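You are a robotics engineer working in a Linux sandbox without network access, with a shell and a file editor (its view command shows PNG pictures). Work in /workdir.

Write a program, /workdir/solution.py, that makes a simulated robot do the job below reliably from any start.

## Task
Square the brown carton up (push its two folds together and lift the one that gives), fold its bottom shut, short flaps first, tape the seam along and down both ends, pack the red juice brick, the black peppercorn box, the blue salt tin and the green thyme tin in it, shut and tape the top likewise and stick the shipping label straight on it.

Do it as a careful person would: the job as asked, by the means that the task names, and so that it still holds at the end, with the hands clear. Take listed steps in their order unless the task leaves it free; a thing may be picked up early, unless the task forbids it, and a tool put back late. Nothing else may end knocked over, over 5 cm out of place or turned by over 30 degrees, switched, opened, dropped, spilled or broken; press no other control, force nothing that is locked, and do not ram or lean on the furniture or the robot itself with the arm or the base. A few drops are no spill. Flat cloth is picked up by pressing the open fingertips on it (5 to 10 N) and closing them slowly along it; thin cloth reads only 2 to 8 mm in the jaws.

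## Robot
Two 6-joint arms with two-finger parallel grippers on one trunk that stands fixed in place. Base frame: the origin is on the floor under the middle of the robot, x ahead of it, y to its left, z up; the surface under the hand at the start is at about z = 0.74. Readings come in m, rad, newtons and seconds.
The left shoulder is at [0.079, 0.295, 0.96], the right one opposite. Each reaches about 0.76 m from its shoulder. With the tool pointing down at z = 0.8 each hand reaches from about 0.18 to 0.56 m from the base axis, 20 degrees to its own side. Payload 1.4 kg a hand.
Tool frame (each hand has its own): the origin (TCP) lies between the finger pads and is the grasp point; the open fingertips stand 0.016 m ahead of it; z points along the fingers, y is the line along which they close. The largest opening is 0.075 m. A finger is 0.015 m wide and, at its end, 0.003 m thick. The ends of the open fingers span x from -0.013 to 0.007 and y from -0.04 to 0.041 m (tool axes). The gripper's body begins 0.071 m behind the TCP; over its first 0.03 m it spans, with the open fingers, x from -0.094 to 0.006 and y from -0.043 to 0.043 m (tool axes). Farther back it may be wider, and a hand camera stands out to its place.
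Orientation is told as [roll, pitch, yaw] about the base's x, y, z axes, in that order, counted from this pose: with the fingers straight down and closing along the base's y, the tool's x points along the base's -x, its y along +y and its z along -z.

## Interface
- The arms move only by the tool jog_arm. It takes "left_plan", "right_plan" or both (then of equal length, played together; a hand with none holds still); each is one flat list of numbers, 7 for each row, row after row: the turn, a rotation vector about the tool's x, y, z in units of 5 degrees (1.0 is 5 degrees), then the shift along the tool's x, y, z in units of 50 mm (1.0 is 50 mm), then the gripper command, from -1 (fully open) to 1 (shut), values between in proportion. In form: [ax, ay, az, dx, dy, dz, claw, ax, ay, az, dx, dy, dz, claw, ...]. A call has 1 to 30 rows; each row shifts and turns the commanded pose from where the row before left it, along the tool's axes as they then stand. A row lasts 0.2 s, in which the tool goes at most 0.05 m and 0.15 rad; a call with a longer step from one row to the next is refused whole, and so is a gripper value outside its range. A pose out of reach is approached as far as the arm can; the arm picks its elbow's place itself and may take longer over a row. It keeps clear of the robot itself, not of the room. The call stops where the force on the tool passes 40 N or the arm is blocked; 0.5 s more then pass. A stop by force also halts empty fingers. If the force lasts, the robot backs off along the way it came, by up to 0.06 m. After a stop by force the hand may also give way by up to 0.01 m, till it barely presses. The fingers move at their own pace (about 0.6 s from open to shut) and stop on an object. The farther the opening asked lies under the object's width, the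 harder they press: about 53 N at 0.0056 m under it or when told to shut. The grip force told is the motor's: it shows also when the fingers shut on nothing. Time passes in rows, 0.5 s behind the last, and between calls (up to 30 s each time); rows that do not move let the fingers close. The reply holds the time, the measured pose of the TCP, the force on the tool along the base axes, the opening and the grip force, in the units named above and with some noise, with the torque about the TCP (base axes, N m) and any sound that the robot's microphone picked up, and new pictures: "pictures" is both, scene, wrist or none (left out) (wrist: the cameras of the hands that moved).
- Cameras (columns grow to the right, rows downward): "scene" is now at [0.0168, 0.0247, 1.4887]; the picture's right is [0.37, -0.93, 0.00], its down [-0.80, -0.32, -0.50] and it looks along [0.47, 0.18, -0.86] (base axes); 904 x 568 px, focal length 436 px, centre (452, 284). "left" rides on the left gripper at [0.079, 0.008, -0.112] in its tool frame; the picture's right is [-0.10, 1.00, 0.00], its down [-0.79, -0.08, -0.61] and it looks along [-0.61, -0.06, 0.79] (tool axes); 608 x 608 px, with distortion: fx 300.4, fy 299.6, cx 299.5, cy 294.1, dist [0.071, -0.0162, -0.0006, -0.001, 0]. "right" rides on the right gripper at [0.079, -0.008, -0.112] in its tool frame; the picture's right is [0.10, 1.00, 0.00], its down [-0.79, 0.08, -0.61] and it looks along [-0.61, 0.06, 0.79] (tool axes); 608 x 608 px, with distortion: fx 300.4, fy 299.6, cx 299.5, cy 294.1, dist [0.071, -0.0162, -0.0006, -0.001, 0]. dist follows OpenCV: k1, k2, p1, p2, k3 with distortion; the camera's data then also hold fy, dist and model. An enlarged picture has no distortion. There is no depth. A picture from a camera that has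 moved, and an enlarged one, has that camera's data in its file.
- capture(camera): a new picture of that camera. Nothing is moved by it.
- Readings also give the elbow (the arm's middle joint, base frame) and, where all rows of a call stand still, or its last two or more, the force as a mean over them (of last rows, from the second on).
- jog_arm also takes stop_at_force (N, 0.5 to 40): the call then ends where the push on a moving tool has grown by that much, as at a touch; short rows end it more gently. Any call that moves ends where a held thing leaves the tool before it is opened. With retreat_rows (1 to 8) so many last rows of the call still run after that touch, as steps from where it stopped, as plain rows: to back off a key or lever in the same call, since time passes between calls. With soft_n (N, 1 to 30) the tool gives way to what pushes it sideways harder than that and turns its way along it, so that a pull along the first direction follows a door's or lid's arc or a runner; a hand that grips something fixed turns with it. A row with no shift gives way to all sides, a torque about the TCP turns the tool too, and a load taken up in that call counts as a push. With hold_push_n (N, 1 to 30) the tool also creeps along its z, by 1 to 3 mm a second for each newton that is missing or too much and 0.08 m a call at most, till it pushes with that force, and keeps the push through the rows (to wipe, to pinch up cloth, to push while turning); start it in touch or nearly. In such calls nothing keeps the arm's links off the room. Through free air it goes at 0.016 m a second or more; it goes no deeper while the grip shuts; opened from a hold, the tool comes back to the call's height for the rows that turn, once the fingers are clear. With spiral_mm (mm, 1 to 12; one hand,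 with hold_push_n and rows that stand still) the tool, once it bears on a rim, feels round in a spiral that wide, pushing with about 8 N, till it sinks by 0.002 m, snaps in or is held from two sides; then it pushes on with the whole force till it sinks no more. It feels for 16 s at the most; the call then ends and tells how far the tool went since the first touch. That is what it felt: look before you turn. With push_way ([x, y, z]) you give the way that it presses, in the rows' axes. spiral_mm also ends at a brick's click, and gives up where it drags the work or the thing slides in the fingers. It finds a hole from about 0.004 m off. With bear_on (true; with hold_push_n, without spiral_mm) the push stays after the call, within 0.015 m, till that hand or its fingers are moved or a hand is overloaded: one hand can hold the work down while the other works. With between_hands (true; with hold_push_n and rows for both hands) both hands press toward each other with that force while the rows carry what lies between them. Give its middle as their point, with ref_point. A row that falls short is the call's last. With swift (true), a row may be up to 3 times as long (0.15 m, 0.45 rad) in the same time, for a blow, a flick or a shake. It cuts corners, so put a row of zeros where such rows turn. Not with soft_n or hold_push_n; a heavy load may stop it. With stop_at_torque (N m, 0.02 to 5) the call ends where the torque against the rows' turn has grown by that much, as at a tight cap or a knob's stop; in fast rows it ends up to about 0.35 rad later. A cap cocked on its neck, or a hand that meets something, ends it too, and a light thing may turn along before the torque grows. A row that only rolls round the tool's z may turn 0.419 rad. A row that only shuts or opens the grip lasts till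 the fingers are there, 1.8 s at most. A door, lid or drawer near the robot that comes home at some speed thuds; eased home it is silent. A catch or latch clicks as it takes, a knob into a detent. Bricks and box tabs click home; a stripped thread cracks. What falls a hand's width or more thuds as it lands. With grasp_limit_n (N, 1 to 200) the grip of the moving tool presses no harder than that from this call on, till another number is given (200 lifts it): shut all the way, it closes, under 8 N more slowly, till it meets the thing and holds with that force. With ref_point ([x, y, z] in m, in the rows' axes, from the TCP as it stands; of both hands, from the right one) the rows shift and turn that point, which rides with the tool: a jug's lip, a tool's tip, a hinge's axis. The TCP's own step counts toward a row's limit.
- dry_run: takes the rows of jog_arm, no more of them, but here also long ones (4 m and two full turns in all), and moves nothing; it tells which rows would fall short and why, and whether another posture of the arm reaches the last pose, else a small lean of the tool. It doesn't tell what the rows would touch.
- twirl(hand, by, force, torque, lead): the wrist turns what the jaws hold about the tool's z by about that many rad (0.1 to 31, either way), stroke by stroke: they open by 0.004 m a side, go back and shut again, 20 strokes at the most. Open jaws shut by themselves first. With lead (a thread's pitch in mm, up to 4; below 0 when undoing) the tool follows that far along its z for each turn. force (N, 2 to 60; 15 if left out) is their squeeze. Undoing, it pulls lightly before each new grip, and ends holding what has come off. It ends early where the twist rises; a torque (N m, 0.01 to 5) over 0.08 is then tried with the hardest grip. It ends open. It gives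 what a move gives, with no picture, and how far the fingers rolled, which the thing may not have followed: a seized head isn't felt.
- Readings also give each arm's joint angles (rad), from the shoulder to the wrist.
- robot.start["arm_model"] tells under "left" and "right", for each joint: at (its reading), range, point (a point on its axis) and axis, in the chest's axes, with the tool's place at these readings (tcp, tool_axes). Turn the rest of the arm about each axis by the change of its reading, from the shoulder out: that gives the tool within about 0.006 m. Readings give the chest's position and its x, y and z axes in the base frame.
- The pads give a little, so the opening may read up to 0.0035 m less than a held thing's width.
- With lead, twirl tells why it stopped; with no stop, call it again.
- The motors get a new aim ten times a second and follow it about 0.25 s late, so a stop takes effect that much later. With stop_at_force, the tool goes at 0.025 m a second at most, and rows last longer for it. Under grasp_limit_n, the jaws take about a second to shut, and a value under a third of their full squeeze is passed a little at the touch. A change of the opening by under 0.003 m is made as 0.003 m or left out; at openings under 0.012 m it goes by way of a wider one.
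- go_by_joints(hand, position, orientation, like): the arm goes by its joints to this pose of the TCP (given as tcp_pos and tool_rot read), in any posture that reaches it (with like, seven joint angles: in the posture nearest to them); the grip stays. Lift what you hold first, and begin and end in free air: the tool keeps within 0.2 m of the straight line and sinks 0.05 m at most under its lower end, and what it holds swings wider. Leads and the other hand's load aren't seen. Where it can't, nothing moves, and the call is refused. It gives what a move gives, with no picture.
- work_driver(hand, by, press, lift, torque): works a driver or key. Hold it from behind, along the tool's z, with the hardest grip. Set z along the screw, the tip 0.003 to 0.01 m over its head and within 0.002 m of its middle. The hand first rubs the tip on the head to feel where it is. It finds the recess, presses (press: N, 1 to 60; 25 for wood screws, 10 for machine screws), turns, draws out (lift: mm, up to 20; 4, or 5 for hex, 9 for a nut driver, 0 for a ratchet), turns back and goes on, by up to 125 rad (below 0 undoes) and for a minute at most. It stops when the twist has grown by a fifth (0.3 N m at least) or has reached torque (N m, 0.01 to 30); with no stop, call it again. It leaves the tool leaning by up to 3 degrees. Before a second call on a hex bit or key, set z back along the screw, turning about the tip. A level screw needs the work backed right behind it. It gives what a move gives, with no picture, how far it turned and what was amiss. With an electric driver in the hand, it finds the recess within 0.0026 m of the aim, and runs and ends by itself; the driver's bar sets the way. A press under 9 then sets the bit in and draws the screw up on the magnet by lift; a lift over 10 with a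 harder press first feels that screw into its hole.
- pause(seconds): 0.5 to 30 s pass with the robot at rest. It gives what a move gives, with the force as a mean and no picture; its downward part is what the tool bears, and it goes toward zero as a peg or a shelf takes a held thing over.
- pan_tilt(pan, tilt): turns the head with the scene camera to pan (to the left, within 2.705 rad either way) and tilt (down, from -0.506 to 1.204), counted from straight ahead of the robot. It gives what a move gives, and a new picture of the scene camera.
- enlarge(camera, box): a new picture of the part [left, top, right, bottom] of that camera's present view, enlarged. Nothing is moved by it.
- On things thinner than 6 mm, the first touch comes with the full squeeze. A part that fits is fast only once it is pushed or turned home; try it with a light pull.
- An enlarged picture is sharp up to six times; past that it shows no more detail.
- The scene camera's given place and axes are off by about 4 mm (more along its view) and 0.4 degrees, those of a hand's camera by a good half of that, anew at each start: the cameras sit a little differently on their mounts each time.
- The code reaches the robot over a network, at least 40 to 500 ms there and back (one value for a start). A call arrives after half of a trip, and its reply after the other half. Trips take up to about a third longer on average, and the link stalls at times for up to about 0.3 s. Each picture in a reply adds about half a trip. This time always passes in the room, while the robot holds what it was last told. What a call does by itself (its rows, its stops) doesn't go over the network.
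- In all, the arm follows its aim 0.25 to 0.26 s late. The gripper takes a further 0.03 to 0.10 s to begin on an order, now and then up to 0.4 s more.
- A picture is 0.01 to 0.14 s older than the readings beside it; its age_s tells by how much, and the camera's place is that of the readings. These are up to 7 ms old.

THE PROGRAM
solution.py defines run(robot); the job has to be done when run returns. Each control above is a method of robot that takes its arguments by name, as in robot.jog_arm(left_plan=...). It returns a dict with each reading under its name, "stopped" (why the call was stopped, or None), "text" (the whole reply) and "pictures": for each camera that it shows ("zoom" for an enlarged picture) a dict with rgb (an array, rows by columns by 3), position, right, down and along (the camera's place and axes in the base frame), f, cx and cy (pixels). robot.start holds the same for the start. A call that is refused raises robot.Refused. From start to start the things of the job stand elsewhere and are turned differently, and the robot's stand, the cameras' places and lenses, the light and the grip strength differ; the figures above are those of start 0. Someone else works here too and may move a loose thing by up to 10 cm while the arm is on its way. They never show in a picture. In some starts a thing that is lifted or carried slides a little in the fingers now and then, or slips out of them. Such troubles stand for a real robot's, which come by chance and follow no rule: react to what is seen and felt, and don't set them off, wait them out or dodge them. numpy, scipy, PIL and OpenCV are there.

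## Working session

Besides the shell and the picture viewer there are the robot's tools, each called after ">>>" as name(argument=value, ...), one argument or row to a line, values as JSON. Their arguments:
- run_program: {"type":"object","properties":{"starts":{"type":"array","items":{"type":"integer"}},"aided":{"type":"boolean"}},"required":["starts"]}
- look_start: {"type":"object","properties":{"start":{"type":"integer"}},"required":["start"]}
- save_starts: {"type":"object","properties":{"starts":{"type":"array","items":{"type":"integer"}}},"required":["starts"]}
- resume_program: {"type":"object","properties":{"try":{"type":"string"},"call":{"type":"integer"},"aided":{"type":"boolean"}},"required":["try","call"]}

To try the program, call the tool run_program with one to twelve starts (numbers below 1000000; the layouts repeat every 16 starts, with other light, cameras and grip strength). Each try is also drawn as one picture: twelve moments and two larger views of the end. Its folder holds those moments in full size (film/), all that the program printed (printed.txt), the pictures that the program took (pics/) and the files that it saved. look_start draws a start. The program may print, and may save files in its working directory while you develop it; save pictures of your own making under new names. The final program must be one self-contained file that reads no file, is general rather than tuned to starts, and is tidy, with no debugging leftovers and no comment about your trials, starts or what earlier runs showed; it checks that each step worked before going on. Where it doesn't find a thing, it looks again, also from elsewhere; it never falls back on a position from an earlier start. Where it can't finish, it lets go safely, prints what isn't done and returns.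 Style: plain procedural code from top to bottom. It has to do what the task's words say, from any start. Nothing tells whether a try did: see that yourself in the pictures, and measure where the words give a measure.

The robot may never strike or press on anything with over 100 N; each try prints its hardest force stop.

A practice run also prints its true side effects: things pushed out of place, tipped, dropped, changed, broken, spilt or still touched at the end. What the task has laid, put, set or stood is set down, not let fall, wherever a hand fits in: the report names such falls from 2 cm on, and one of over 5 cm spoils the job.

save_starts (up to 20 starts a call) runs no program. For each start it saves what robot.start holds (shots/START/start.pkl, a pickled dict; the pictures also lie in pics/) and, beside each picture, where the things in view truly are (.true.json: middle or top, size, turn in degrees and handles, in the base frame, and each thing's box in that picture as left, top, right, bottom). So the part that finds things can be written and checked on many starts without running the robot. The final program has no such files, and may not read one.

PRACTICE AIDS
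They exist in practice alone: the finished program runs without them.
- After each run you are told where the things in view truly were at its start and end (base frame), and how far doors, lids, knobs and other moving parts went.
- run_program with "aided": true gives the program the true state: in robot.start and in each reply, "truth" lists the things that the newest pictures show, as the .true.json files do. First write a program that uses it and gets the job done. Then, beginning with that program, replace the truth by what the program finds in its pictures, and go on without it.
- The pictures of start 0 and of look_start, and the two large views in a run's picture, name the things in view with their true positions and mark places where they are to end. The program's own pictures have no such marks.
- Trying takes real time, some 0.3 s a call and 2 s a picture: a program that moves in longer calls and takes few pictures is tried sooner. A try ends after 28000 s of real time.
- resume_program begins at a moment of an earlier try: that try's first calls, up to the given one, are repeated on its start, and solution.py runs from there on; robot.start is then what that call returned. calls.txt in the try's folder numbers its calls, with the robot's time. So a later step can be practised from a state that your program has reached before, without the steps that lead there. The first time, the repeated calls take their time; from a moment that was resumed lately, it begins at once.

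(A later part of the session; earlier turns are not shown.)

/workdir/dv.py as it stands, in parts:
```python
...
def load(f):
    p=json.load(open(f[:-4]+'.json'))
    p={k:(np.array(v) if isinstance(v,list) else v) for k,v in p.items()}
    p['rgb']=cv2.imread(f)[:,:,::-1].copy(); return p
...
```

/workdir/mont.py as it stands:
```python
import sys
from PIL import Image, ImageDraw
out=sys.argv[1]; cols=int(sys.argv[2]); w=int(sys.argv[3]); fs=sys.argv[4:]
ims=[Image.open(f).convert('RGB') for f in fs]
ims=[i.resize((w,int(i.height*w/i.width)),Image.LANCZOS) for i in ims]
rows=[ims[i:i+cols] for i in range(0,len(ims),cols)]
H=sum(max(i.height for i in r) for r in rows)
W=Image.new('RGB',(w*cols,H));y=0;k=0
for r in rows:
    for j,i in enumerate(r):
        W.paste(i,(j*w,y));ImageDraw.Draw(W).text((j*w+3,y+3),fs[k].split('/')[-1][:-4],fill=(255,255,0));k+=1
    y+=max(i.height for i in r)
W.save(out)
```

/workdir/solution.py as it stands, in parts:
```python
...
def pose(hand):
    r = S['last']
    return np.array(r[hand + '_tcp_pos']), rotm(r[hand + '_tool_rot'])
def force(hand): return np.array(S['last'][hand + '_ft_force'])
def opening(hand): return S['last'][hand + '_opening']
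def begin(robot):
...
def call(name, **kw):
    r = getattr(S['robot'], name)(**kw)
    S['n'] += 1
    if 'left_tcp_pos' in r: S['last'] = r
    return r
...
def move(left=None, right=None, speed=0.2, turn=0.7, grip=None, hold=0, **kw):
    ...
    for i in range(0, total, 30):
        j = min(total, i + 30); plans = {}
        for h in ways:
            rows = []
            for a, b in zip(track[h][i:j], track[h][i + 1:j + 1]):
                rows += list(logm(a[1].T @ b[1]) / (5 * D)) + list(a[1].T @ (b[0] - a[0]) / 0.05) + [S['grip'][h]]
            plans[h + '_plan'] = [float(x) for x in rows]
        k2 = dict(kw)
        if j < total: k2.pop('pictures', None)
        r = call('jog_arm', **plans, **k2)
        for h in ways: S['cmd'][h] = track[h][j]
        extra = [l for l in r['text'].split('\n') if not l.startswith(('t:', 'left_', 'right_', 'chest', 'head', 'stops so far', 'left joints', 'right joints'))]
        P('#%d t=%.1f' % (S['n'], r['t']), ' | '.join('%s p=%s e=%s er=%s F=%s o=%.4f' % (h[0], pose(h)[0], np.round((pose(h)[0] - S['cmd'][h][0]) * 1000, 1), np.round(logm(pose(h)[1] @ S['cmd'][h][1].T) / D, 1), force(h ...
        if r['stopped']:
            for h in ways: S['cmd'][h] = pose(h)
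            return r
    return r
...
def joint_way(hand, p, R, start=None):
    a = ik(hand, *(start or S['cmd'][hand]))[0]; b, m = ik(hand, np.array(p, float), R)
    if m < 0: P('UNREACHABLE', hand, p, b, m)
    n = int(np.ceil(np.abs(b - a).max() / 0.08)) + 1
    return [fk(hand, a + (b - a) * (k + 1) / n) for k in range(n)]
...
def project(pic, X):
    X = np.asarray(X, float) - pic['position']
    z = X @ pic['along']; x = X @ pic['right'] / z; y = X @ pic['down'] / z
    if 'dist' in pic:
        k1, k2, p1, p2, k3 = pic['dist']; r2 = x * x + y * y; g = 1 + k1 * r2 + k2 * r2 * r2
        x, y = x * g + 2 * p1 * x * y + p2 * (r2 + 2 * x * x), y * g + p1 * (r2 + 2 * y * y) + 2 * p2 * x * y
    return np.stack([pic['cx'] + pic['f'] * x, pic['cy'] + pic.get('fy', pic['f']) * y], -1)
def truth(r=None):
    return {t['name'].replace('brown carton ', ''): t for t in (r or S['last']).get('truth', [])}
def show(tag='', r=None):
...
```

```bash
cd /workdir; cat > lib1.py <<'E'
import numpy as np, cv2, itertools, pickle
from scipy.spatial.transform import Rotation
np.set_printoptions(suppress=True, precision=4, linewidth=200)
HANDS = ('left', 'right')
OTHER = {'left': 'right', 'right': 'left'}
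TABLE = 0.74
D = np.pi / 180
S = {}
class Failed(Exception): pass
def V(*a): return np.array(a, float)
X, Y, Z = np.eye(3)
DOWN = np.diag([-1., 1., -1.])
def norm(v): return np.linalg.norm(v, axis=-1)
def unit(v): return np.asarray(v, float) / norm(v)[..., None]
def expm(w): return cv2.Rodrigues(np.asarray(w, float))[0]
def logm(R): return Rotation.from_matrix(R).as_rotvec()
def rx(a): return expm(X * a)
def ry(a): return expm(Y * a)
def rz(a): return expm(Z * a)
def wrap(a): return (a + np.pi) % (2 * np.pi) - np.pi
def heading(v): return np.arctan2(v[1], v[0])
def level(a): return V(np.cos(a), np.sin(a), 0)
def axes(z, x):
    z = unit(z); x = unit(np.asarray(x, float) - np.dot(x, z) * z)
    return np.column_stack([x, np.cross(z, x), z])
def frame(R, p):
    T = np.eye(4); T[:3, :3] = R; T[:3, 3] = p
    return T
def inv(T): return frame(T[:3, :3].T, -T[:3, :3].T @ T[:3, 3])
def at(T, *p): return np.asarray(p[0] if len(p) == 1 else p, float) @ T[:3, :3].T + T[:3, 3]
def shifted(T, d): return frame(T[:3, :3], T[:3, 3] + d)
def between(a, b, t): return frame(a[:3, :3] @ expm(logm(a[:3, :3].T @ b[:3, :3]) * t), a[:3, 3] + (b[:3, 3] - a[:3, 3]) * t)
# ---- the arms; a pose is the frame of the fingertips
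BASE = {'left': V(0.06, 0.3, 0.96), 'right': V(0.06, -0.3, 0.96)}
UPPER, FORE, FORE_BEND, LINK = 0.264, np.hypot(0.245, 0.06), np.arctan2(0.06, 0.245), 0.074
TCP = V(0, 0, -0.016)
WRIST = V(-0.044, 0, -0.1823)
LOW = V(-2.58, -1.535, 0.035, -1.535, -1.535, -2.059)
HIGH = V(2.58, 2.059, 3.054, 1.535, 1.535, 2.059)
STIFF = V(80, 80, 80, 10, 10, 10)
def dot(a, b): return np.sum(a * b, -1)
def ik(hand, T):
    """Joint angles for poses, and how far (rad) they keep from the arm's limits."""
    T = np.asarray(T); x, z = T[..., :3, 0], T[..., :3, 2]
    w = T[..., :3, 3] + T[..., :3, :3] @ WRIST - BASE[hand]
    turn = np.arctan2(w[..., 1], w[..., 0])
    out = np.stack([np.cos(turn), np.sin(turn), 0 * turn], -1)
    swing = np.arcsin(np.clip(dot(z, np.cross(Z, out)), -1, 1))
    dip = np.arctan2(-z[..., 2], dot(z, out))
    r, h = dot(w, out) - 0.02 - LINK * np.cos(dip), w[..., 2] + LINK * np.sin(dip)
    d = np.hypot(r, h)
    bend = np.arccos(np.clip((d * d - UPPER ** 2 - FORE ** 2) / (2 * UPPER * FORE), -1, 1))
    shoulder = np.arctan2(r, h) - np.arctan2(FORE * np.sin(bend), UPPER + FORE * np.cos(bend))
    x0 = -np.sin(dip)[..., None] * out - np.cos(dip)[..., None] * Z
    q = np.stack([turn, shoulder, bend + FORE_BEND, wrap(dip + np.pi / 2 - shoulder - bend - FORE_BEND), swing, np.arctan2(dot(np.cross(x0, x), z), dot(x0, x))], -1)
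    return q, np.minimum(np.minimum(q - LOW, HIGH - q).min(-1), (UPPER + FORE - d) * 10)
def links(hand, q):
    """Poses for joint angles, and the middles of the balls that cover the arm."""
    q = np.asarray(q, float)[..., None]; c, s = np.cos, np.sin
    out = c(q[..., 0, :]) * X + s(q[..., 0, :]) * Y
    lean = lambda a: s(a) * out + c(a) * Z
    a = q[..., 1, :] + q[..., 2, :]; b = a + q[..., 3, :]
    shoulder = BASE[hand] + 0.02 * out
    elbow = shoulder + UPPER * lean(q[..., 1, :])
    f = elbow + FORE * lean(a - FORE_BEND); w = f + LINK * lean(b)
    z = lean(b) * c(q[..., 4, :]) + np.cross(Z, out) * s(q[..., 4, :]); x0 = lean(b + np.pi / 2)
    x = x0 * c(q[..., 5, :]) + np.cross(z, x0) * s(q[..., 5, :])
    T = np.zeros(q.shape[:-2] + (4, 4)); T[..., 3, 3] = 1
    T[..., :3, :3] = np.stack([x, np.cross(z, x), z], -1); T[..., :3, 3] = w - T[..., :3, :3] @ WRIST
    balls = [shoulder + (elbow - shoulder) * t for t in (0.5, 0.75, 1)] + [f - t * lean(a) for t in (0.22, 0.16, 0.11, 0.055, 0)] + [w - 0.062 * x0, (w + f) / 2 - 0.03 * x0]
    return T, np.stack(balls, -2)
ARM_RADII = V(0.04, 0.04, 0.048, 0.048, 0.042, 0.038, 0.036, 0.04, 0.042, 0.03)
def fk(hand, q): return links(hand, q)[0]
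FINGER = np.array([(0.002, 0.001, -0.003, 0.003), (-0.008, 0.001, -0.003, 0.003), (0.001, 0.002, -0.016, 0.004), (-0.014, 0.002, -0.016, 0.004), (0, 0.003, -0.031, 0.005), (-0.022, 0.003, -0.031, 0.005),
                   (-0.002, 0.007, -0.051, 0.008), (-0.02, 0.007, -0.051, 0.008), (-0.038, 0.007, -0.051, 0.008), (-0.006, 0.014, -0.076, 0.014), (-0.04, 0.014, -0.076, 0.014), (-0.078, 0.012, -0.079, 0.013)])
PALM = np.array([(-0.044, 0, -0.182, 0.033), (-0.044, 0, -0.146, 0.031), (0.085, 0, -0.138, 0.025), (0.055, 0, -0.143, 0.013), (0.033, 0, -0.145, 0.012), (0.01, 0, -0.147, 0.012)]
                + [(x, y, -0.103, 0.017) for x in (-0.078, -0.044, -0.01) for y in (-0.028, 0, 0.028)])
def hand_balls(width, held=None):
    one = FINGER + V(0, width / 2, 0, 0)
    return np.vstack([np.stack([one, one * V(1, -1, 1, 1)], 1).reshape(-1, 4), PALM] + ([] if held is None else [held]))
def balls(hand, q, width=None):
    T, arm = links(hand, q)
    b = hand_balls(S['width'][hand] if width is None else width, S['held'][hand])
    return np.concatenate([b[:, :3] @ np.swapaxes(T[..., :3, :3], -1, -2) + T[..., None, :3, 3], arm], -2), np.r_[b[:, 3], ARM_RADII]
def box(T, *size): return T, V(*size) / 2
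def box_gap(b, P):
    d = np.abs((P - b[0][:3, 3]) @ b[0][:3, :3]) - b[1]
    return norm(np.maximum(d, 0)) + np.minimum(d.max(-1), 0)
def gap(hand, q, width=None, touch=(), skip=(), tips=16, other=None):
    """The least room (m) round the arm. The fingertips may touch the things in touch; those in skip don't count."""
    P, r = balls(hand, q, width); least = np.full(P.shape[:-2], 1.0)
    for name, boxes in S['things'].items():
        if name in skip: continue
        k = tips if name in touch else 0
        for b in boxes: least = np.minimum(least, (box_gap(b, P[..., k:, :]) - r[k:]).min(-1))
    if 'arm' not in skip:
        O, o = balls(OTHER[hand], joints(OTHER[hand]) if other is None else other)
        d2 = dot(P, P)[..., :, None] + dot(O, O)[..., None, :] - 2 * P @ np.swapaxes(O, -1, -2)
        least = np.minimum(least, (np.sqrt(np.maximum(d2, 0)) - r[:, None] - o).min((-1, -2)) - 0.012)
    n = len(r) - len(ARM_RADII)
    own = norm(P[..., :n, None, :] - np.concatenate([P[..., n:n + 3, :], np.broadcast_to(BASE[hand], P[..., :1, :].shape)], -2)[..., None, :, :]) - r[:n, None] - 0.05
    return np.minimum(least, own.min((-1, -2)))
def jacobian(hand, q, point=V(0, 0, 0)):
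    T = fk(hand, q + 1e-4 * np.vstack([np.zeros(6), np.eye(6)]))
    p = T[:, :3, 3] + T[:, :3, :3] @ point
    return np.hstack([p[1:] - p[0], logm(T[1:, :3, :3] @ T[0, :3, :3].T)]).T / 1e-4
def give(hand, q, force, point=V(0, 0, 0)):
    """How far the soft joints yield while the hand pushes with this force."""
    return jacobian(hand, q, point)[:3].T @ force / STIFF
def felt(hand, point=V(0, 0, 0)):
    q = joints(hand)
    return np.linalg.lstsq(jacobian(hand, q, point)[:3].T / STIFF[:, None], S['aim'][hand] - q, rcond=None)[0]
# ---- calls
LOG = []
def P(*a):
    if not LOG: LOG.append(open('log.txt', 'w'))
    print(*a, file=LOG[0], flush=True)
def pose(hand):
    r = S['last']; R = Rotation.from_euler('xyz', r[hand + '_tool_rot']).as_matrix() @ DOWN
    return frame(R, r[hand + '_tcp_pos'] - R @ TCP)
def tip(hand): return pose(hand)[:3, 3]
def joints(hand): return ik(hand, pose(hand))[0]
def opening(hand): return S['last'][hand + '_opening']
def begin(robot):
    S.update(robot=robot, last=robot.start, n=0, held={h: None for h in HANDS}, rng=np.random.default_rng(0))
    S['aim'] = {h: joints(h) for h in HANDS}
    S['width'] = {h: min(opening(h), 0.075) for h in HANDS}
    S['things'] = {'table': [box(frame(np.eye(3), (0.5, 0, TABLE - 0.1)), 3, 3, 0.2)], 'plate': [box(frame(np.eye(3), (0, 0, 0.87)), 0.314, 0.82, 0.05)],
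                   'mast': [box(frame(np.eye(3), (-0.04, 0, 1.25)), 0.08, 0.08, 0.7)]}
def call(name, **kw):
    r = getattr(S['robot'], name)(**kw); S['n'] += 1
    if 'left_tcp_pos' in r: S['last'] = r
    return r
def play(ways, speed=0.24, widths=None, rest=0, **kw):
    """Send the arms' aims through lists of joint angles of equal length."""
    S['width'].update(widths or {})
    ways = {h: np.vstack([S['aim'][h], np.clip(w, LOW + V(0, 0, 0.4, 0, 0, 0) + 0.02, HIGH - 0.02)]) for h, w in ways.items()}
    n = len(next(iter(ways.values()))); fine = np.linspace(0, n - 1, 8 * n - 7)
    along = lambda w, t: np.stack([np.interp(t, np.arange(n), c) for c in w.T], -1)
    cost = np.full(len(fine) - 1, 1e-6)
    for h, w in ways.items():
        Q = along(w, fine); T = fk(h, Q)
        turn = norm(logm(np.swapaxes(T[:-1, :3, :3], 1, 2) @ T[1:, :3, :3]))
        cost = np.max([cost, norm(np.diff(T[:, :3, 3] + T[:, :3, :3] @ TCP, axis=0)) / 0.2 / speed, turn / min(0.14, speed * 1.2), np.abs(np.diff(Q, axis=0)).max(1) / 0.2], 0)
    total = np.r_[0, np.cumsum(cost)]
    times = np.r_[np.interp(np.linspace(0, total[-1], int(np.ceil(total[-1] * 1.03)) + 1), total, fine), [n - 1] * rest]
    ways = {h: along(w, times) for h, w in ways.items()}
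    for i in range(0, len(times) - 1, 30):
        plans = {}
        for h, w in ways.items():
            T = fk(h, w[i:i + 31]) @ frame(np.eye(3), TCP); step = np.linalg.inv(T[:-1]) @ T[1:]
            claw = np.full(len(step), np.clip(1 - S['width'][h] / 0.0375, -1, 1))
            plans[h + '_plan'] = np.column_stack([logm(step[:, :3, :3]) / (5 * D), step[:, :3, 3] / 0.05, claw]).ravel().tolist()
        r = call('jog_arm', **plans, **kw)
        for h, w in ways.items(): S['aim'][h] = w[i:i + 31][-1]
        extra = [l for l in r['text'].split('\n') if not l.startswith(('t:', 'left_', 'right_', 'chest', 'head', 'stops so far', 'left joints', 'right joints'))]
        P('#%d t=%.1f' % (S['n'], r['t']), ' | '.join('%s p=%s F=%s o=%.4f' % (h[0], tip(h), np.round(felt(h), 1), opening(h)) for h in ways), *extra)
        if r['stopped'] or 'out of reach' in r['text']:
            P('!!', r['stopped'])
            for h in ways: S['aim'][h] = joints(h)
            raise Failed(r['stopped'] or 'out of reach')
    return r
def line(hand, poses, start=None, step=0.012):
    """Joint angles along straight lines through the poses."""
    way, a = [], fk(hand, S['aim'][hand]) if start is None else start
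    for b in poses:
        n = int(max(norm(b[:3, 3] - a[:3, 3]) / step, norm(logm(a[:3, :3].T @ b[:3, :3])) / 0.08)) + 1
        way += [between(a, b, (k + 1) / n) for k in range(n)]; a = b
    q, m = ik(hand, way)
    if m.min() < 0: P('UNREACHABLE', hand, q[m.argmin()], m.min())
    return q
def go(hand, *poses, speed=0.1, width=None, **kw):
    return play({hand: line(hand, poses)}, speed, None if width is None else {hand: width}, **kw)
def jaws(hand, width, **kw): return play({hand: [S['aim'][hand]]}, widths={hand: width}, **kw)
def push(hand, T, force, speed=0.06, point=V(0, 0, 0), **kw):
    """Aim so that the hand stands at these poses while it pushes with these forces."""
    q = ik(hand, np.reshape(T, (-1, 4, 4)))[0]; F = np.broadcast_to(force, (len(q), 3))
    return play({hand: [a + give(hand, a, f, point) for a, f in zip(q, F)]}, speed, **kw)
def servo(hand, T, times=2, speed=0.06, limit=15, gain=0.9):
    goal = ik(hand, T)[0]; off = S['aim'][hand] - joints(hand)
    for i in range(times):
        if i: off = off + (S['aim'][hand] - goal - off) + gain * (goal - joints(hand))
        F = norm(np.linalg.lstsq(jacobian(hand, goal)[:3].T / STIFF[:, None], off, rcond=None)[0])
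        r = play({hand: [goal + off * min(1, limit / F)]}, speed)
    return r
def route(hand, a, b, room=0.025, **kw):
    """A free way through joint space from a to b; near its ends it may be as tight as they are."""
    ends = gap(hand, np.array([a, b]), **kw); rng = S['rng']
    def free(u, v):
        Q = np.linspace(u, v, int(np.abs(u - v).max() / 0.04) + 2)
        need = np.minimum(room, np.minimum(ends[0] - 0.002 + 0.05 * norm(Q - a), ends[1] - 0.002 + 0.05 * norm(Q - b)))
        return (gap(hand, Q, **kw) >= need).all()
    if free(a, b): return [b]
    trees = [[(a, None)], [(b, None)]]
    def trace(node): return [] if node is None else trace(node[1]) + [node[0]]
    for k in range(3000):
        one, two = trees[k % 2], trees[1 - k % 2]
        goal = np.clip(a + (b - a) * rng.random() + rng.normal(size=6) * rng.choice([0.2, 0.5, 1.0]) + V(0, -0.2, 0, 0, 0, 0), LOW + V(0.1, 0.8, 0.7, 0.1, 0.3, 0.1), HIGH - V(0.1, 0.1, 0.3, 0.1, 0.3, 0.1))
        near = min(one, key=lambda n: norm(n[0] - goal)); q = near[0] + (goal - near[0]) * min(1, 0.5 / norm(goal - near[0]))
        if not free(near[0], q): continue
        one.append((q, near)); meet = min(two, key=lambda n: norm(n[0] - q))
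        if free(q, meet[0]):
            way = trace(one[-1]) + trace(meet)[::-1]; way = way[::-1] if k % 2 else way
            for _ in range(30):
                way = [p for u, v in zip(way, way[1:]) for p in ([u, (u + v) / 2] if len(way) < 6 else [u])] + [b]
                i, j = sorted(rng.choice(len(way), 2, replace=False))
                if j > i + 1 and free(way[i], way[j]): way = way[:i + 1] + way[j:]
            return way[1:]
    raise Failed('no free way for the %s hand' % hand)
def travel(hand, goal, width=None, speed=0.24, **kw):
    q = ik(hand, goal)[0] if np.ndim(goal) == 2 else goal
    wide = max(S['width'][hand], width or 0)
    return play({hand: route(hand, S['aim'][hand], q, width=wide, **kw)}, speed, None if width is None else {hand: width})
def merit(hand, poses, **kw):
    q, m = ik(hand, np.array(poses))
    jump = np.abs(np.diff(q, axis=0)).max() if len(q) > 1 else 0
    if m.min() < 0 or jump > 1.5: return min(m.min(), -0.01) - 1
    return min(m.min() * 0.1, gap(hand, q, **kw).min())
def choose(hand, make, *ranges, cost=lambda *a: 0, enough=0.02, **kw):
    """The settings for which the poses that make gives have the most room and reach."""
    best = max((min(merit(hand, make(*a), **kw), enough) - cost(*a), a) for a in itertools.product(*ranges))
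    P('  chose', hand, best[1], round(merit(hand, make(*best[1]), **kw), 4))
    return best[1]
def aim_axes(lean, toward, camera):
    """Fingers tilted by lean from straight down toward a heading, with the camera on the side of another heading."""
    return expm(level(toward - np.pi / 2) * lean) @ rz(camera + np.pi) @ DOWN
PARK = V(0, -0.35, 1.5, 1.25, 0, 0)
def project(pic, Pt):
    Pt = np.asarray(Pt, float) - pic['position']
    z = Pt @ pic['along']; x = Pt @ pic['right'] / z; y = Pt @ pic['down'] / z
    if 'dist' in pic:
        k1, k2, p1, p2, k3 = pic['dist']; r2 = x * x + y * y; g = 1 + k1 * r2 + k2 * r2 * r2
        x, y = x * g + 2 * p1 * x * y + p2 * (r2 + 2 * x * x), y * g + p1 * (r2 + 2 * y * y) + 2 * p2 * x * y
    return np.stack([pic['cx'] + pic['f'] * x, pic['cy'] + pic.get('fy', pic['f']) * y], -1)
# ---- practice only
TR = {}
def truth():
    T = {t['name'].replace('brown carton ', ''): t for t in S['last'].get('truth', [])}; TR.update(T)
    return T
def show(tag=''):
    T = truth(); c = T.get('brown carton')
    P('   T', tag, (c['centre'], c['yaw'], c['tilt']) if c else None, ' '.join('%s:%.1f' % (''.join(w[0] for w in n.split()), t['now']) for n, t in sorted(T.items()) if 'now' in t))
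def snap(tag=''):
    r = call('capture', camera='scene'); show(tag); return r
def zoom(camera, point, half=100):
    r = call('capture', camera=camera); u = project(r['pictures'][camera], point); h, w = r['pictures'][camera]['rgb'].shape[:2]
    u = np.clip(u, half, (w - half, h - half))
    return call('enlarge', camera=camera, box=[int(u[0] - half), int(u[1] - half), int(u[0] + half), int(u[1] + half)])
def true_frame(name): return frame(rz(TR[name]['yaw'] * D), TR[name]['centre'])
def true_things():
    truth()
    for n, t in TR.items():
        if 'size' in t and 'centre' in t and n not in ('brown carton', 'shipping label'): S['things'][n] = [box(true_frame(n), *t['size'])]
    if 'red tape gun' in TR:
        G = true_frame('red tape gun')
        S['things']['red tape gun'] = [box(G @ frame(np.eye(3), c), *s) for c, s in (((0.0345, 0.0075, 0), (0.11, 0.11, 0.058)), ((0.12, -0.03, 0), (0.07, 0.065, 0.058)), ((-0.09, -0.017, 0), (0.13, 0.024, 0.034)))]
E
cat > mock.py <<'E'
import sys,pickle,json,numpy as np,os,copy
src=open('solution.py').read();G={'__name__':'sol'};exec(src,G)
from scipy.spatial.transform import Rotation as Rot
s=int(sys.argv[1])
class Mock:
    class Refused(Exception): pass
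    def __init__(self):
        self.start=pickle.load(open(f'shots/{s}/start.pkl','rb'));T={}
        f=f'runs/007_start{s}/truth.pkl'
        if os.path.exists(f):
            for l in pickle.load(open(f,'rb')):
                for t in (l if isinstance(l,list) else l['truth']): T[t['name']]=t
        for c in ['scene','left','right']:
            for t in json.load(open(f'shots/{s}/pics/000_{c}.true.json'))['things']: T[t['name']]=t
        self.start['truth']=list(T.values());self.start['stopped']=None;self.start['text']=''
        for p in self.start['pictures'].values():
            for k in ('position','right','down','along'): p[k]=np.array(p[k])
        self.r=dict(self.start);self.worst=1
    def jog_arm(self,**kw):
        r=dict(self.r)
        for h in ('left','right'):
            if h+'_plan' in kw:
                rows=np.reshape(kw[h+'_plan'],(-1,7));p=np.array(r[h+'_tcp_pos']);R=Rot.from_euler('xyz',r[h+'_tool_rot']).as_matrix()@G['DOWN']
                assert np.linalg.norm(rows[:,:3],axis=1).max()*5*np.pi/180<=0.15 and np.linalg.norm(rows[:,3:6],axis=1).max()<=1,rows
                for w in rows: p=p+R@w[3:6]*0.05;R=R@G['expm'](w[:3]*5*np.pi/180)
                r[h+'_tcp_pos']=p;r[h+'_tool_rot']=Rot.from_matrix(R@G['DOWN']).as_euler('xyz');r[h+'_opening']=(1-rows[-1,6])*0.0375
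        r['t']+=0.2*len(rows)+0.7;self.r=r;return r
    def __getattr__(self,n):
        def f(**kw):
            r=dict(self.r);r['pictures']=dict(self.start['pictures'],zoom=self.start['pictures']['scene']);return r
        return f
G['run'](Mock())
E
cat > x2.py <<'E'
def run(robot):
    begin(robot);truth()
    call('pan_tilt',pan=0,tilt=1.0);true_things()
    C=frame(rz((TR['brown carton']['yaw']+90)*D),(*TR['brown carton']['centre'][:2],TABLE));A=C[:3,:3];yaw=heading(A[:,0])
    W=lambda R,*p:frame(R,at(C,*p))
    loc=lambda h:P('   ',h,at(inv(C),tip(h)),np.round(A.T@felt(h),1))
    yl=-0.13;lam=56*D;d=V(np.sin(lam),0,-np.cos(lam))
    RL=A@axes(d,Y)
    ql=ik('left',W(RL,-0.1,-0.1,0.005))[0];P(ik('left',W(RL,-0.1,-0.1,0.005)))
    mk=lambda l,t,c:[W(aim_axes(l*D,yaw+t*D,yaw+c*D),-0.02,-0.11,z) for z in (0.06,0.01)]
    a=choose('right',mk,(0,15,30),range(-90,91,30),range(0,360,30),width=0,touch=['table'],other=ql,cost=lambda l,t,c:l*1e-4,enough=0.03)
    up,dn=mk(*a)
    travel('right',up,0);go('right',shifted(dn,-0.008*Z));push('right',dn,-14*Z);loc('right')
    travel('left',W(RL,-0.155,yl,0.05),0)
    go('left',W(RL,-0.155,yl,-0.006),W(RL,-0.11,yl,-0.006),speed=0.06);loc('left');show()
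    push('left',frame(RL,tip('left')),A@V(5,0,0));show('edge');loc('left')
    zoom('left',tip('left'))
    e=at(inv(C),tip('left'))
    for z in (0.008,0.016,0.024,0.032):
        servo('left',W(RL,e[0]+z*0.4,yl,e[2]+z));show(z);loc('left')
    zoom('left',tip('left'))
    e=at(inv(C),tip('left'))
    for s in (0.01,0.02,0.03,0.04,0.05):
        servo('left',W(RL,*(e+d*s+V(0,s*0.6,0))));show(s);loc('left')
    zoom('left',tip('left'));snap()
E
cat lib1.py x2.py > solution.py; time python mock.py 6; head -20 log.txt
```

```text
(array([-1.0576,  0.8933,  1.9671, -0.348 ,  0.807 ,  0.7893]), np.float64(0.7279646436509098))
  chose right (15, 90, 120) 0.0395
#2 t=2.3 r p=[ 0.485 -0.01   0.8  ] F=[-0. -0.  0.] o=0.0000 
#3 t=3.6 r p=[ 0.485 -0.01   0.742] F=[-0. -0.  0.] o=0.0000 
#4 t=5.5 r p=[ 0.453  -0.0472  0.6909] F=[-0. -0.  0.] o=0.0000 
    right [-0.052  -0.1472 -0.0491] [-0. -0.  0.]
#5 t=9.2 l p=[ 0.35 -0.03  0.79] F=[-0.  0.  0.] o=0.0000 
#6 t=11.7 l p=[ 0.395 -0.03   0.734] F=[-0.  0.  0.] o=0.0000 
    left [-0.11  -0.13  -0.006] [-0.  0.  0.]
   T  ([0.505, 0.1, 0.742], -90.0, 0) bbf:0.0 btf:0.0 bw:178.0 fbf:0.0 ftf:0.0 lbf:0.0 ltf:0.0 lw:2.0 rbf:-0.0
#7 t=12.8 l p=[ 0.4083 -0.0295  0.7452] F=[-0. -0.  0.] o=0.0000 
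   T edge ([0.505, 0.1, 0.742], -90.0, 0) bbf:0.0 btf:0.0 bw:178.0 fbf:0.0 ftf:0.0 lbf:0.0 ltf:0.0 lw:2.0 rbf:-0.0
    left [-0.0967 -0.1295  0.0052] [-0. -0.  0.]
#10 t=13.7 l p=[ 0.4115 -0.03    0.7532] F=[ 0.  0. -0.] o=0.0000 
#11 t=14.6 l p=[ 0.4115 -0.03    0.7532] F=[ 0. -0. -0.] o=0.0000 
   T 0.008 ([0.505, 0.1, 0.742], -90.0, 0) bbf:0.0 btf:0.0 bw:178.0 fbf:0.0 ftf:0.0 lbf:0.0 ltf:0.0 lw:2.0 rbf:-0.0
    left [-0.0935 -0.13    0.0132] [ 0. -0. -0.]
#12 t=15.5 l p=[ 0.4147 -0.03    0.7612] F=[ 0. -0. -0.] o=0.0000 
#13 t=16.4 l p=[ 0.4147 -0.03    0.7612] F=[ 0. -0.  0.] o=0.0000 
   T 0.016 ([0.505, 0.1, 0.742], -90.0, 0) bbf:0.0 btf:0.0 bw:178.0 fbf:0.0 ftf:0.0 lbf:0.0 ltf:0.0 lw:2.0 rbf:-0.0
real	0m1.154s
user	0m1.160s
sys	0m0.100s
```

>>> run_program(
  starts=[6],
  aided=true,
)

```text
start 6: the program ran to its end; ended at 35 s after 32 calls; force stops 0; side effects: kit carton back is still touched; kit carton back bottom is still touched; picture: runs/014_start6/film.png
truly, at the start (base frame, m): brown carton middle [0.505, 0.1, 0.742], turned -90.0 degrees; red juice brick middle [0.398, 0.269, 0.758], turned 2.0 degrees; brown carton inside top [0.458, 0.1, 0.818], turned -90.0 degrees; black peppercorn box middle [0.41, 0.37, 0.755], turned 0.0 degrees; blue salt tin middle [0.594, 0.443, 0.76], turned -133.0 degrees; green thyme tin middle [0.488, 0.39, 0.759], turned -179.0 degrees; shipping label middle [0.65, 0.3, 0.815], turned -90.0 degrees; brown carton back bottom flap middle [0.414, -0.05, 0.751], turned to 0.0 degrees (shut 90.0, open 0.0); brown carton front bottom flap middle [0.414, 0.1, 0.742], turned to 0.0 degrees (shut 90.0, open 0.0); brown carton left bottom flap middle [0.418, 0.13, 0.748], turned to 0.0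 degrees (shut 90.0, open 0.0); brown carton right bottom flap middle [0.418, -0.08, 0.744], turned to -0.0 degrees (shut 90.0, open 0.0); brown carton back wall middle [0.505, -0.05, 0.751], turned to 178.0 degrees (shut 90.0, open 0.0); brown carton left wall middle [0.505, 0.13, 0.748], turned to 2.0 degrees (shut 90.0, open 0.0); brown carton back top flap middle [0.596, -0.05, 0.751], turned to 0.0 degrees (shut 90.0, open 0.0); brown carton left top flap middle [0.592, 0.13, 0.748], turned to 0.0 degrees (shut 90.0, open 0.0); brown carton front top flap middle [0.596, 0.1, 0.742], turned to 0.0 degrees (shut 90.0, open 0.0)
truly, at the end (base frame, m): brown carton middle [0.538, 0.104, 0.745], turned -92.0 degrees; red juice brick middle [0.398, 0.269, 0.758], turned 2.0 degrees; brown carton inside top [0.491, 0.103, 0.822], turned -92.0 degrees; black peppercorn box middle [0.41, 0.37, 0.755], turned 0.0 degrees; blue salt tin middle [0.594, 0.443, 0.76], turned -133.0 degrees; green thyme tin middle [0.488, 0.39, 0.759], turned -179.0 degrees; shipping label middle [0.65, 0.3, 0.815], turned -90.0 degrees; brown carton back wall middle [0.534, -0.046, 0.749], turned to 178.0 degrees (shut 90.0, open 0.0); brown carton back bottom flap middle [0.445, -0.044, 0.763], turned to -21.7 degrees (shut 90.0, open 0.0); brown carton right bottom flap middle [0.446, -0.073, 0.742], turned to 0.0 degrees (shut 90.0, open 0.0); brown carton front bottom flap middle [0.447, 0.107, 0.745], turned to 0.0 degrees (shut 90.0, open 0.0); brown carton back top flap middle [0.625, -0.048, 0.749], turned to 0.0 degrees (shut 90.0, open 0.0); brown carton left bottom flap middle [0.451, 0.136, 0.753], turned to -0.0 degrees (shut 90.0, open 0.0); brown carton left wall middle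 [0.539, 0.134, 0.753], turned to 2.0 degrees (shut 90.0, open 0.0); brown carton front top flap middle [0.629, 0.102, 0.745], turned to 0.0 degrees (shut 90.0, open 0.0); brown carton left top flap middle [0.626, 0.132, 0.753], turned to -0.0 degrees (shut 90.0, open 0.0)
truly, parts that move: brown carton back bottom flap turns from 90 (shut) to 0 (open) degrees: 0 at the start, -29.5 to 0 on the way, -21.7 at the end; brown carton front bottom flap turns from 90 (shut) to 0 (open) degrees: 0 at the start, 0 to 0 on the way, 0 at the end; brown carton left bottom flap turns from 90 (shut) to 0 (open) degrees: 0 at the start, 0 to 0 on the way, -0 at the end; brown carton right bottom flap turns from 90 (shut) to 0 (open) degrees: -0 at the start, -0 to -0 on the way, 0 at the end; brown carton back wall turns from 90 (shut) to 0 (open) degrees: 178 at the start, 178 to 178 on the way, 178 at the end; brown carton left wall turns from 90 (shut) to 0 (open) degrees: 2 at the start, 2 to 2 on the way, 2 at the end; brown carton back top flap turns from 90 (shut) to 0 (open) degrees: 0 at the start, 0 to 0 on the way, 0 at the end; brown carton left top flap turns from 90 (shut) to 0 (open) degrees: 0 at the start, 0 to 0 on the way, -0 at the end
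```

```bash
cd /workdir; cat > l.sh <<'E'
R=$(ls -d runs/* | tail -1); echo $R; grep -v '^#[0-9]* t=[0-9.]* .*o=0.0[0-9]* *$' $R/log.txt | tail -${1:-80}; tail -3 $R/printed.txt
E
sh l.sh; R=$(ls -d runs/* | tail -1); python mont.py v/a.png 4 400 $R/pics/*zoom.png $(ls $R/pics/*scene.png | tail -1)
```

```text
runs/014_start6
(array([-1.0576,  0.8933,  1.9671, -0.348 ,  0.807 ,  0.7893]), np.float64(0.7279646436509098))
  chose right (15, 90, 120) 0.0395
    right [-0.0179 -0.1102  0.0153] [ -0.    1.  -15.4]
#6 t=13.4 l p=[ 0.3879 -0.0291  0.736 ] F=[ 4.5 -0.1 -2.1] o=0.0000 the left wrist leant on something, up to 10 N
    left [-0.1171 -0.1291 -0.004 ] [ 4.5 -0.1 -2.1]
   T  ([0.505, 0.1, 0.745], -90.0, 2) bbf:-0.0 btf:0.0 bw:178.0 fbf:0.0 ftf:0.0 lbf:-0.0 ltf:-0.0 lw:2.0 rbf:0.0
   T edge ([0.505, 0.1, 0.745], -90.0, 2) bbf:-0.0 btf:0.0 bw:178.0 fbf:0.0 ftf:0.0 lbf:-0.0 ltf:-0.0 lw:2.0 rbf:0.0
    left [-0.1166 -0.1291 -0.0036] [ 5.1 -0.2  0.1]
   T 0.008 ([0.505, 0.1, 0.745], -90.0, 2) bbf:-2.5 btf:0.0 bw:178.0 fbf:0.0 ftf:0.0 lbf:-0.0 ltf:-0.0 lw:2.0 rbf:0.0
    left [-0.1157 -0.1293  0.0002] [3.9 0.1 1. ]
   T 0.016 ([0.506, 0.1, 0.745], -89.0, 2) bbf:-9.1 btf:0.0 bw:178.0 fbf:0.0 ftf:0.0 lbf:-0.0 ltf:-0.0 lw:2.0 rbf:0.0
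    left [-0.1129 -0.1302  0.0094] [5.9 0.4 1.9]
   T 0.024 ([0.509, 0.101, 0.745], -89.0, 2) bbf:-14.5 btf:0.0 bw:178.0 fbf:0.0 ftf:0.0 lbf:-0.0 ltf:-0.0 lw:2.0 rbf:0.0
    left [-0.1083 -0.1299  0.016 ] [4.8 1.  4.2]
   T 0.032 ([0.51, 0.101, 0.745], -89.0, 2) bbf:-26.0 btf:0.0 bw:178.0 fbf:0.0 ftf:0.0 lbf:-0.0 ltf:-0.0 lw:2.0 rbf:0.0
    left [-0.1022 -0.1309  0.0307] [4.1 1.4 4.6]
   T 0.01 ([0.518, 0.103, 0.745], -89.0, 2) bbf:-29.5 btf:0.0 bw:178.0 fbf:0.0 ftf:0.0 lbf:-0.0 ltf:-0.0 lw:2.0 rbf:0.0
    left [-0.0909 -0.1286  0.0336] [7.  1.7 1.1]
   T 0.02 ([0.537, 0.104, 0.745], -92.0, 2) bbf:-22.8 btf:0.0 bw:178.0 fbf:0.0 ftf:0.0 lbf:-0.0 ltf:-0.0 lw:2.0 rbf:0.0
    left [-0.0834 -0.118   0.0234] [ 5.9  2.3 -1. ]
   T 0.03 ([0.537, 0.104, 0.745], -92.0, 2) bbf:-19.7 btf:0.0 bw:178.0 fbf:0.0 ftf:0.0 lbf:-0.0 ltf:-0.0 lw:2.0 rbf:0.0
    left [-0.0781 -0.11    0.0133] [ 8.1  1.  -1.9]
   T 0.04 ([0.538, 0.104, 0.745], -92.0, 2) bbf:-21.0 btf:0.0 bw:178.0 fbf:0.0 ftf:0.0 lbf:-0.0 ltf:-0.0 lw:2.0 rbf:0.0
    left [-0.0689 -0.1083  0.0084] [ 8.4  1.2 -2.1]
   T 0.05 ([0.538, 0.104, 0.745], -92.0, 2) bbf:-21.7 btf:0.0 bw:178.0 fbf:0.0 ftf:0.0 lbf:-0.0 ltf:-0.0 lw:2.0 rbf:0.0
    left [-0.0614 -0.0992  0.0003] [ 7.2  1.8 -1.2]
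   T  ([0.538, 0.104, 0.745], -92.0, 2) bbf:-21.7 btf:0.0 bw:178.0 fbf:0.0 ftf:0.0 lbf:-0.0 ltf:-0.0 lw:2.0 rbf:0.0
```

View /workdir/v/a.png

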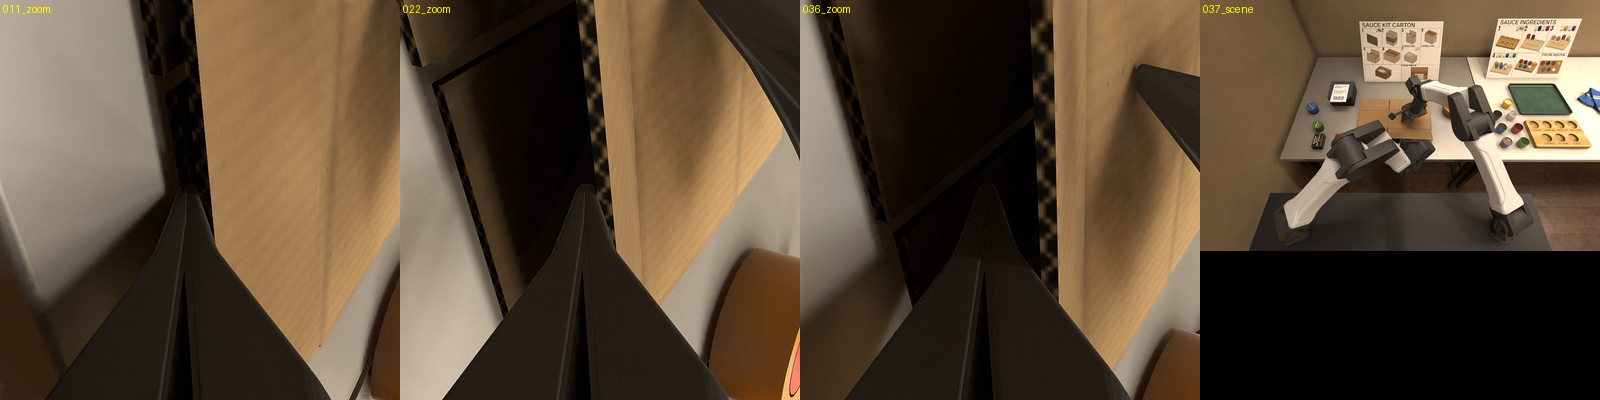

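```bash
cd /workdir; cat >> lib1.py <<'E'
MARKS = {}
def mark(name):
    MARKS[name] = pickle.dumps(({k: v for k, v in S.items() if k not in ('robot', 'last')}, TR)); P('MARK', name, S['n'])
    pickle.dump(MARKS, open('marks.pkl', 'wb'))
def restore():
    import base64, zlib
    if 'STATE' not in globals(): return None
    s, t = pickle.loads(zlib.decompress(base64.b64decode(STATE[1]))); S.update(s); TR.update(t)
    return STATE[0]
E
cat > mk.py <<'E'
import sys,pickle,base64,zlib,glob
files=[a for a in sys.argv[1:] if a.endswith('.py')];rest=[a for a in sys.argv[1:] if not a.endswith('.py')]
src=''.join(open(f).read() for f in files)
if rest:
    d=glob.glob('runs/'+rest[0]+'*')[0];m=pickle.load(open(d+'/marks.pkl','rb'))[rest[1]]
    src+='\nSTATE=%r\n'%((rest[1],base64.b64encode(zlib.compress(m))),);print(d,'call',pickle.loads(m)[0]['n'])
open('solution.py','w').write(src)
E
cat > x2.py <<'E'
def run(robot):
    begin(robot);truth();st=restore()
    if not st:
        call('pan_tilt',pan=0,tilt=1.0);true_things()
        S['C']=frame(rz((TR['brown carton']['yaw']+90)*D),(*TR['brown carton']['centre'][:2],TABLE))
    C=S['C'];A=C[:3,:3];yaw=heading(A[:,0])
    W=lambda R,*p:frame(R,at(C,*p))
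    loc=lambda h:P('   ',h,at(inv(C),tip(h)),np.round(A.T@felt(h),1))
    yl=-0.13;lam=48*D;d=V(np.sin(lam),0,-np.cos(lam))
    RL=A@axes(d,Y)
    ql=ik('left',W(RL,-0.1,-0.1,0.005))[0]
    if not st:
        mk=lambda l,t,c:[W(aim_axes(l*D,yaw+t*D,yaw+c*D),-0.02,-0.09,z) for z in (0.06,0.01)]
        a=choose('right',mk,(0,15,30),range(-90,91,30),range(0,360,30),width=0,touch=['table'],other=ql,cost=lambda l,t,c:l*1e-4,enough=0.03)
        up,dn=mk(*a)
        travel('right',up,0);go('right',shifted(dn,-0.008*Z));push('right',dn,-14*Z);loc('right')
        travel('left',W(RL,-0.155,yl,0.05),0)
        go('left',W(RL,-0.155,yl,-0.008),W(RL,-0.11,yl,-0.008),speed=0.06);loc('left');show()
        push('left',frame(RL,tip('left')),A@V(5,0,0));show('edge');loc('left')
        e=at(inv(C),tip('left'))
        for a in (10,20,30,40,50):
            servo('left',W(RL,e[0]+0.075*(1-np.cos(a*D))+0.005,yl,e[2]+0.075*np.sin(a*D)+0.003));show(a);loc('left');loc('right')
        mark('lifted')
        e=at(inv(C),tip('left'))
        for s in (0.5,1):
            servo('left',W(RL,*(e+(V(e[0]+0.03,-0.07,0.0)-e)*s)));show(s);loc('left')
        push('left',frame(RL,tip('left')),-12*Z);loc('left')
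        go('right',shifted(pose('right'),0.05*Z));show('R off');mark('in')
    T0=frame(RL,tip('left'))
    for w in (0.02,0.04,0.06,0.075,0.04,0):
        push('left',shifted(T0,RL[:,1]*w/2*np.sign(RL[2,1])),-12*Z,point=V(0,-w/2*np.sign(RL[2,1]),0),widths={'left':w});show(w);loc('left');P(opening('left'))
        if w==0.075: snap()
    C=frame(rz((TR['brown carton']['yaw']+90)*D),(*TR['brown carton']['centre'][:2],TABLE));A=C[:3,:3]
    xb=-0.05
    arc=lambda a,r=0.15:(xb,-0.105-r*np.cos(a*D),r*np.sin(a*D)-0.004)
    mk=lambda l,t,c:[W(aim_axes(l*D,yaw+t*D,yaw+c*D),*p) for p in ((xb,-0.275,0.05),(xb,-0.275,0.003),arc(30),arc(60),arc(90),arc(120))]
    a=choose('right',mk,(20,35,45),range(30,121,30),range(0,360,30),width=0,touch=['table'],cost=lambda l,t,c:-l*1e-4,enough=0.015)
    RR=mk(*a)[0][:3,:3]
    travel('right',mk(*a)[0]);go('right',W(RR,xb,-0.275,-0.008),W(RR,xb,-0.235,-0.008),speed=0.06);loc('right');show('B')
    r=-0.105-at(inv(C),tip('right'))[1]
    for a in (0,5,10,20,30,45,60,75,90,105,120):
        servo('right',W(RR,*arc(a,r-0.008)),limit=12);show(a);loc('right');loc('left')
    snap()
    go('right',W(RR,*arc(90,r)),W(RR,*arc(60,r+0.03)),W(RR,*arc(30,r+0.03)));show('released')
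    call('pause',seconds=10);snap('later');mark('squared')
E
python mk.py lib1.py x2.py; python mock.py 6; grep -E 'chose|UNRE' log.txt
```

```text
  chose right (15, 90, 120) 0.033
  chose right (45, 90, 270) 0.0155
```

>>> run_program(
  starts=[6],
  aided=true,
)

```text
start 6: the program ran to its end; ended at 90 s after 58 calls; force stops 0; side effects: kit carton front bottom is still touched; picture: runs/015_start6/film.png
truly, at the start (base frame, m): brown carton middle [0.505, 0.1, 0.742], turned -90.0 degrees; red juice brick middle [0.398, 0.269, 0.758], turned 2.0 degrees; brown carton inside top [0.458, 0.1, 0.818], turned -90.0 degrees; black peppercorn box middle [0.41, 0.37, 0.755], turned 0.0 degrees; blue salt tin middle [0.594, 0.443, 0.76], turned -133.0 degrees; green thyme tin middle [0.488, 0.39, 0.759], turned -179.0 degrees; shipping label middle [0.65, 0.3, 0.815], turned -90.0 degrees; brown carton back bottom flap middle [0.414, -0.05, 0.751], turned to 0.0 degrees (shut 90.0, open 0.0); brown carton front bottom flap middle [0.414, 0.1, 0.742], turned to 0.0 degrees (shut 90.0, open 0.0); brown carton left bottom flap middle [0.418, 0.13, 0.748], turned to 0.0 degrees (shut 90.0, open 0.0); brown carton right bottom flap middle [0.418, -0.08, 0.744], turned to -0.0 degrees (shut 90.0, open 0.0); brown carton back wall middle [0.505, -0.05, 0.751], turned to 178.0 degrees (shut 90.0, open 0.0); brown carton left wall middle [0.505, 0.13, 0.748], turned to 2.0 degrees (shut 90.0, open 0.0); brown carton back top flap middle [0.596, -0.05, 0.751], turned to 0.0 degrees (shut 90.0, open 0.0); brown carton left top flap middle [0.592, 0.13, 0.748], turned to 0.0 degrees (shut 90.0, open 0.0); brown carton front top flap middle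 [0.596, 0.1, 0.742], turned to 0.0 degrees (shut 90.0, open 0.0)
truly, at the end (base frame, m): brown carton middle [0.546, 0.1, 0.742], turned -90.0 degrees; red juice brick middle [0.398, 0.269, 0.758], turned 2.0 degrees; brown carton inside top [0.499, 0.1, 0.819], turned -90.0 degrees; black peppercorn box middle [0.41, 0.37, 0.755], turned 0.0 degrees; blue salt tin middle [0.594, 0.443, 0.76], turned -133.0 degrees; green thyme tin middle [0.488, 0.39, 0.759], turned -179.0 degrees; shipping label middle [0.65, 0.3, 0.815], turned -90.0 degrees; brown carton front bottom flap middle [0.454, 0.1, 0.742], turned to -0.0 degrees (shut 90.0, open 0.0); brown carton back bottom flap middle [0.459, -0.05, 0.774], turned to -29.4 degrees (shut 90.0, open 0.0); brown carton left bottom flap middle [0.458, 0.13, 0.751], turned to 0.0 degrees (shut 90.0, open 0.0); brown carton right bottom flap middle [0.457, -0.08, 0.747], turned to -0.0 degrees (shut 90.0, open 0.0); brown carton back wall middle [0.545, -0.05, 0.755], turned to 176.3 degrees (shut 90.0, open 0.0); red tape gun middle [0.553, -0.272, 0.769], turned 4.0 degrees; brown carton left wall middle [0.546, 0.13, 0.751], turned to 3.7 degrees (shut 90.0, open 0.0); brown carton right wall middle [0.545, -0.081, 0.747], turned to 3.7 degrees (shut 90.0, open 0.0); brown carton right top flap middle [0.632, -0.081, 0.747], turned to 0.9 degrees (shut 90.0, open 0.0)
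truly, parts that move: brown carton back bottom flap turns from 90 (shut) to 0 (open) degrees: 0 at the start, -55.8 to 0 on the way, -29.4 at the end; brown carton front bottom flap turns from 90 (shut) to 0 (open) degrees: 0 at the start, -6.3 to 0 on the way, -0 at the end; brown carton left bottom flap turns from 90 (shut) to 0 (open) degrees: 0 at the start, 0 to 0 on the way, 0 at the end; brown carton right bottom flap turns from 90 (shut) to 0 (open) degrees: -0 at the start, -0.1 to -0 on the way, -0 at the end; brown carton back wall turns from 90 (shut) to 0 (open) degrees: 178 at the start, 158.5 to 178 on the way, 176.3 at the end; brown carton left wall turns from 90 (shut) to 0 (open) degrees: 2 at the start, 2 to 21.5 on the way, 3.7 at the end; brown carton back top flap turns from 90 (shut) to 0 (open) degrees: 0 at the start, -0.5 to 0 on the way, -0.5 at the end; brown carton left top flap turns from 90 (shut) to 0 (open) degrees: 0 at the start, -1.3 to 0 on the way, -1.2 at the end
```

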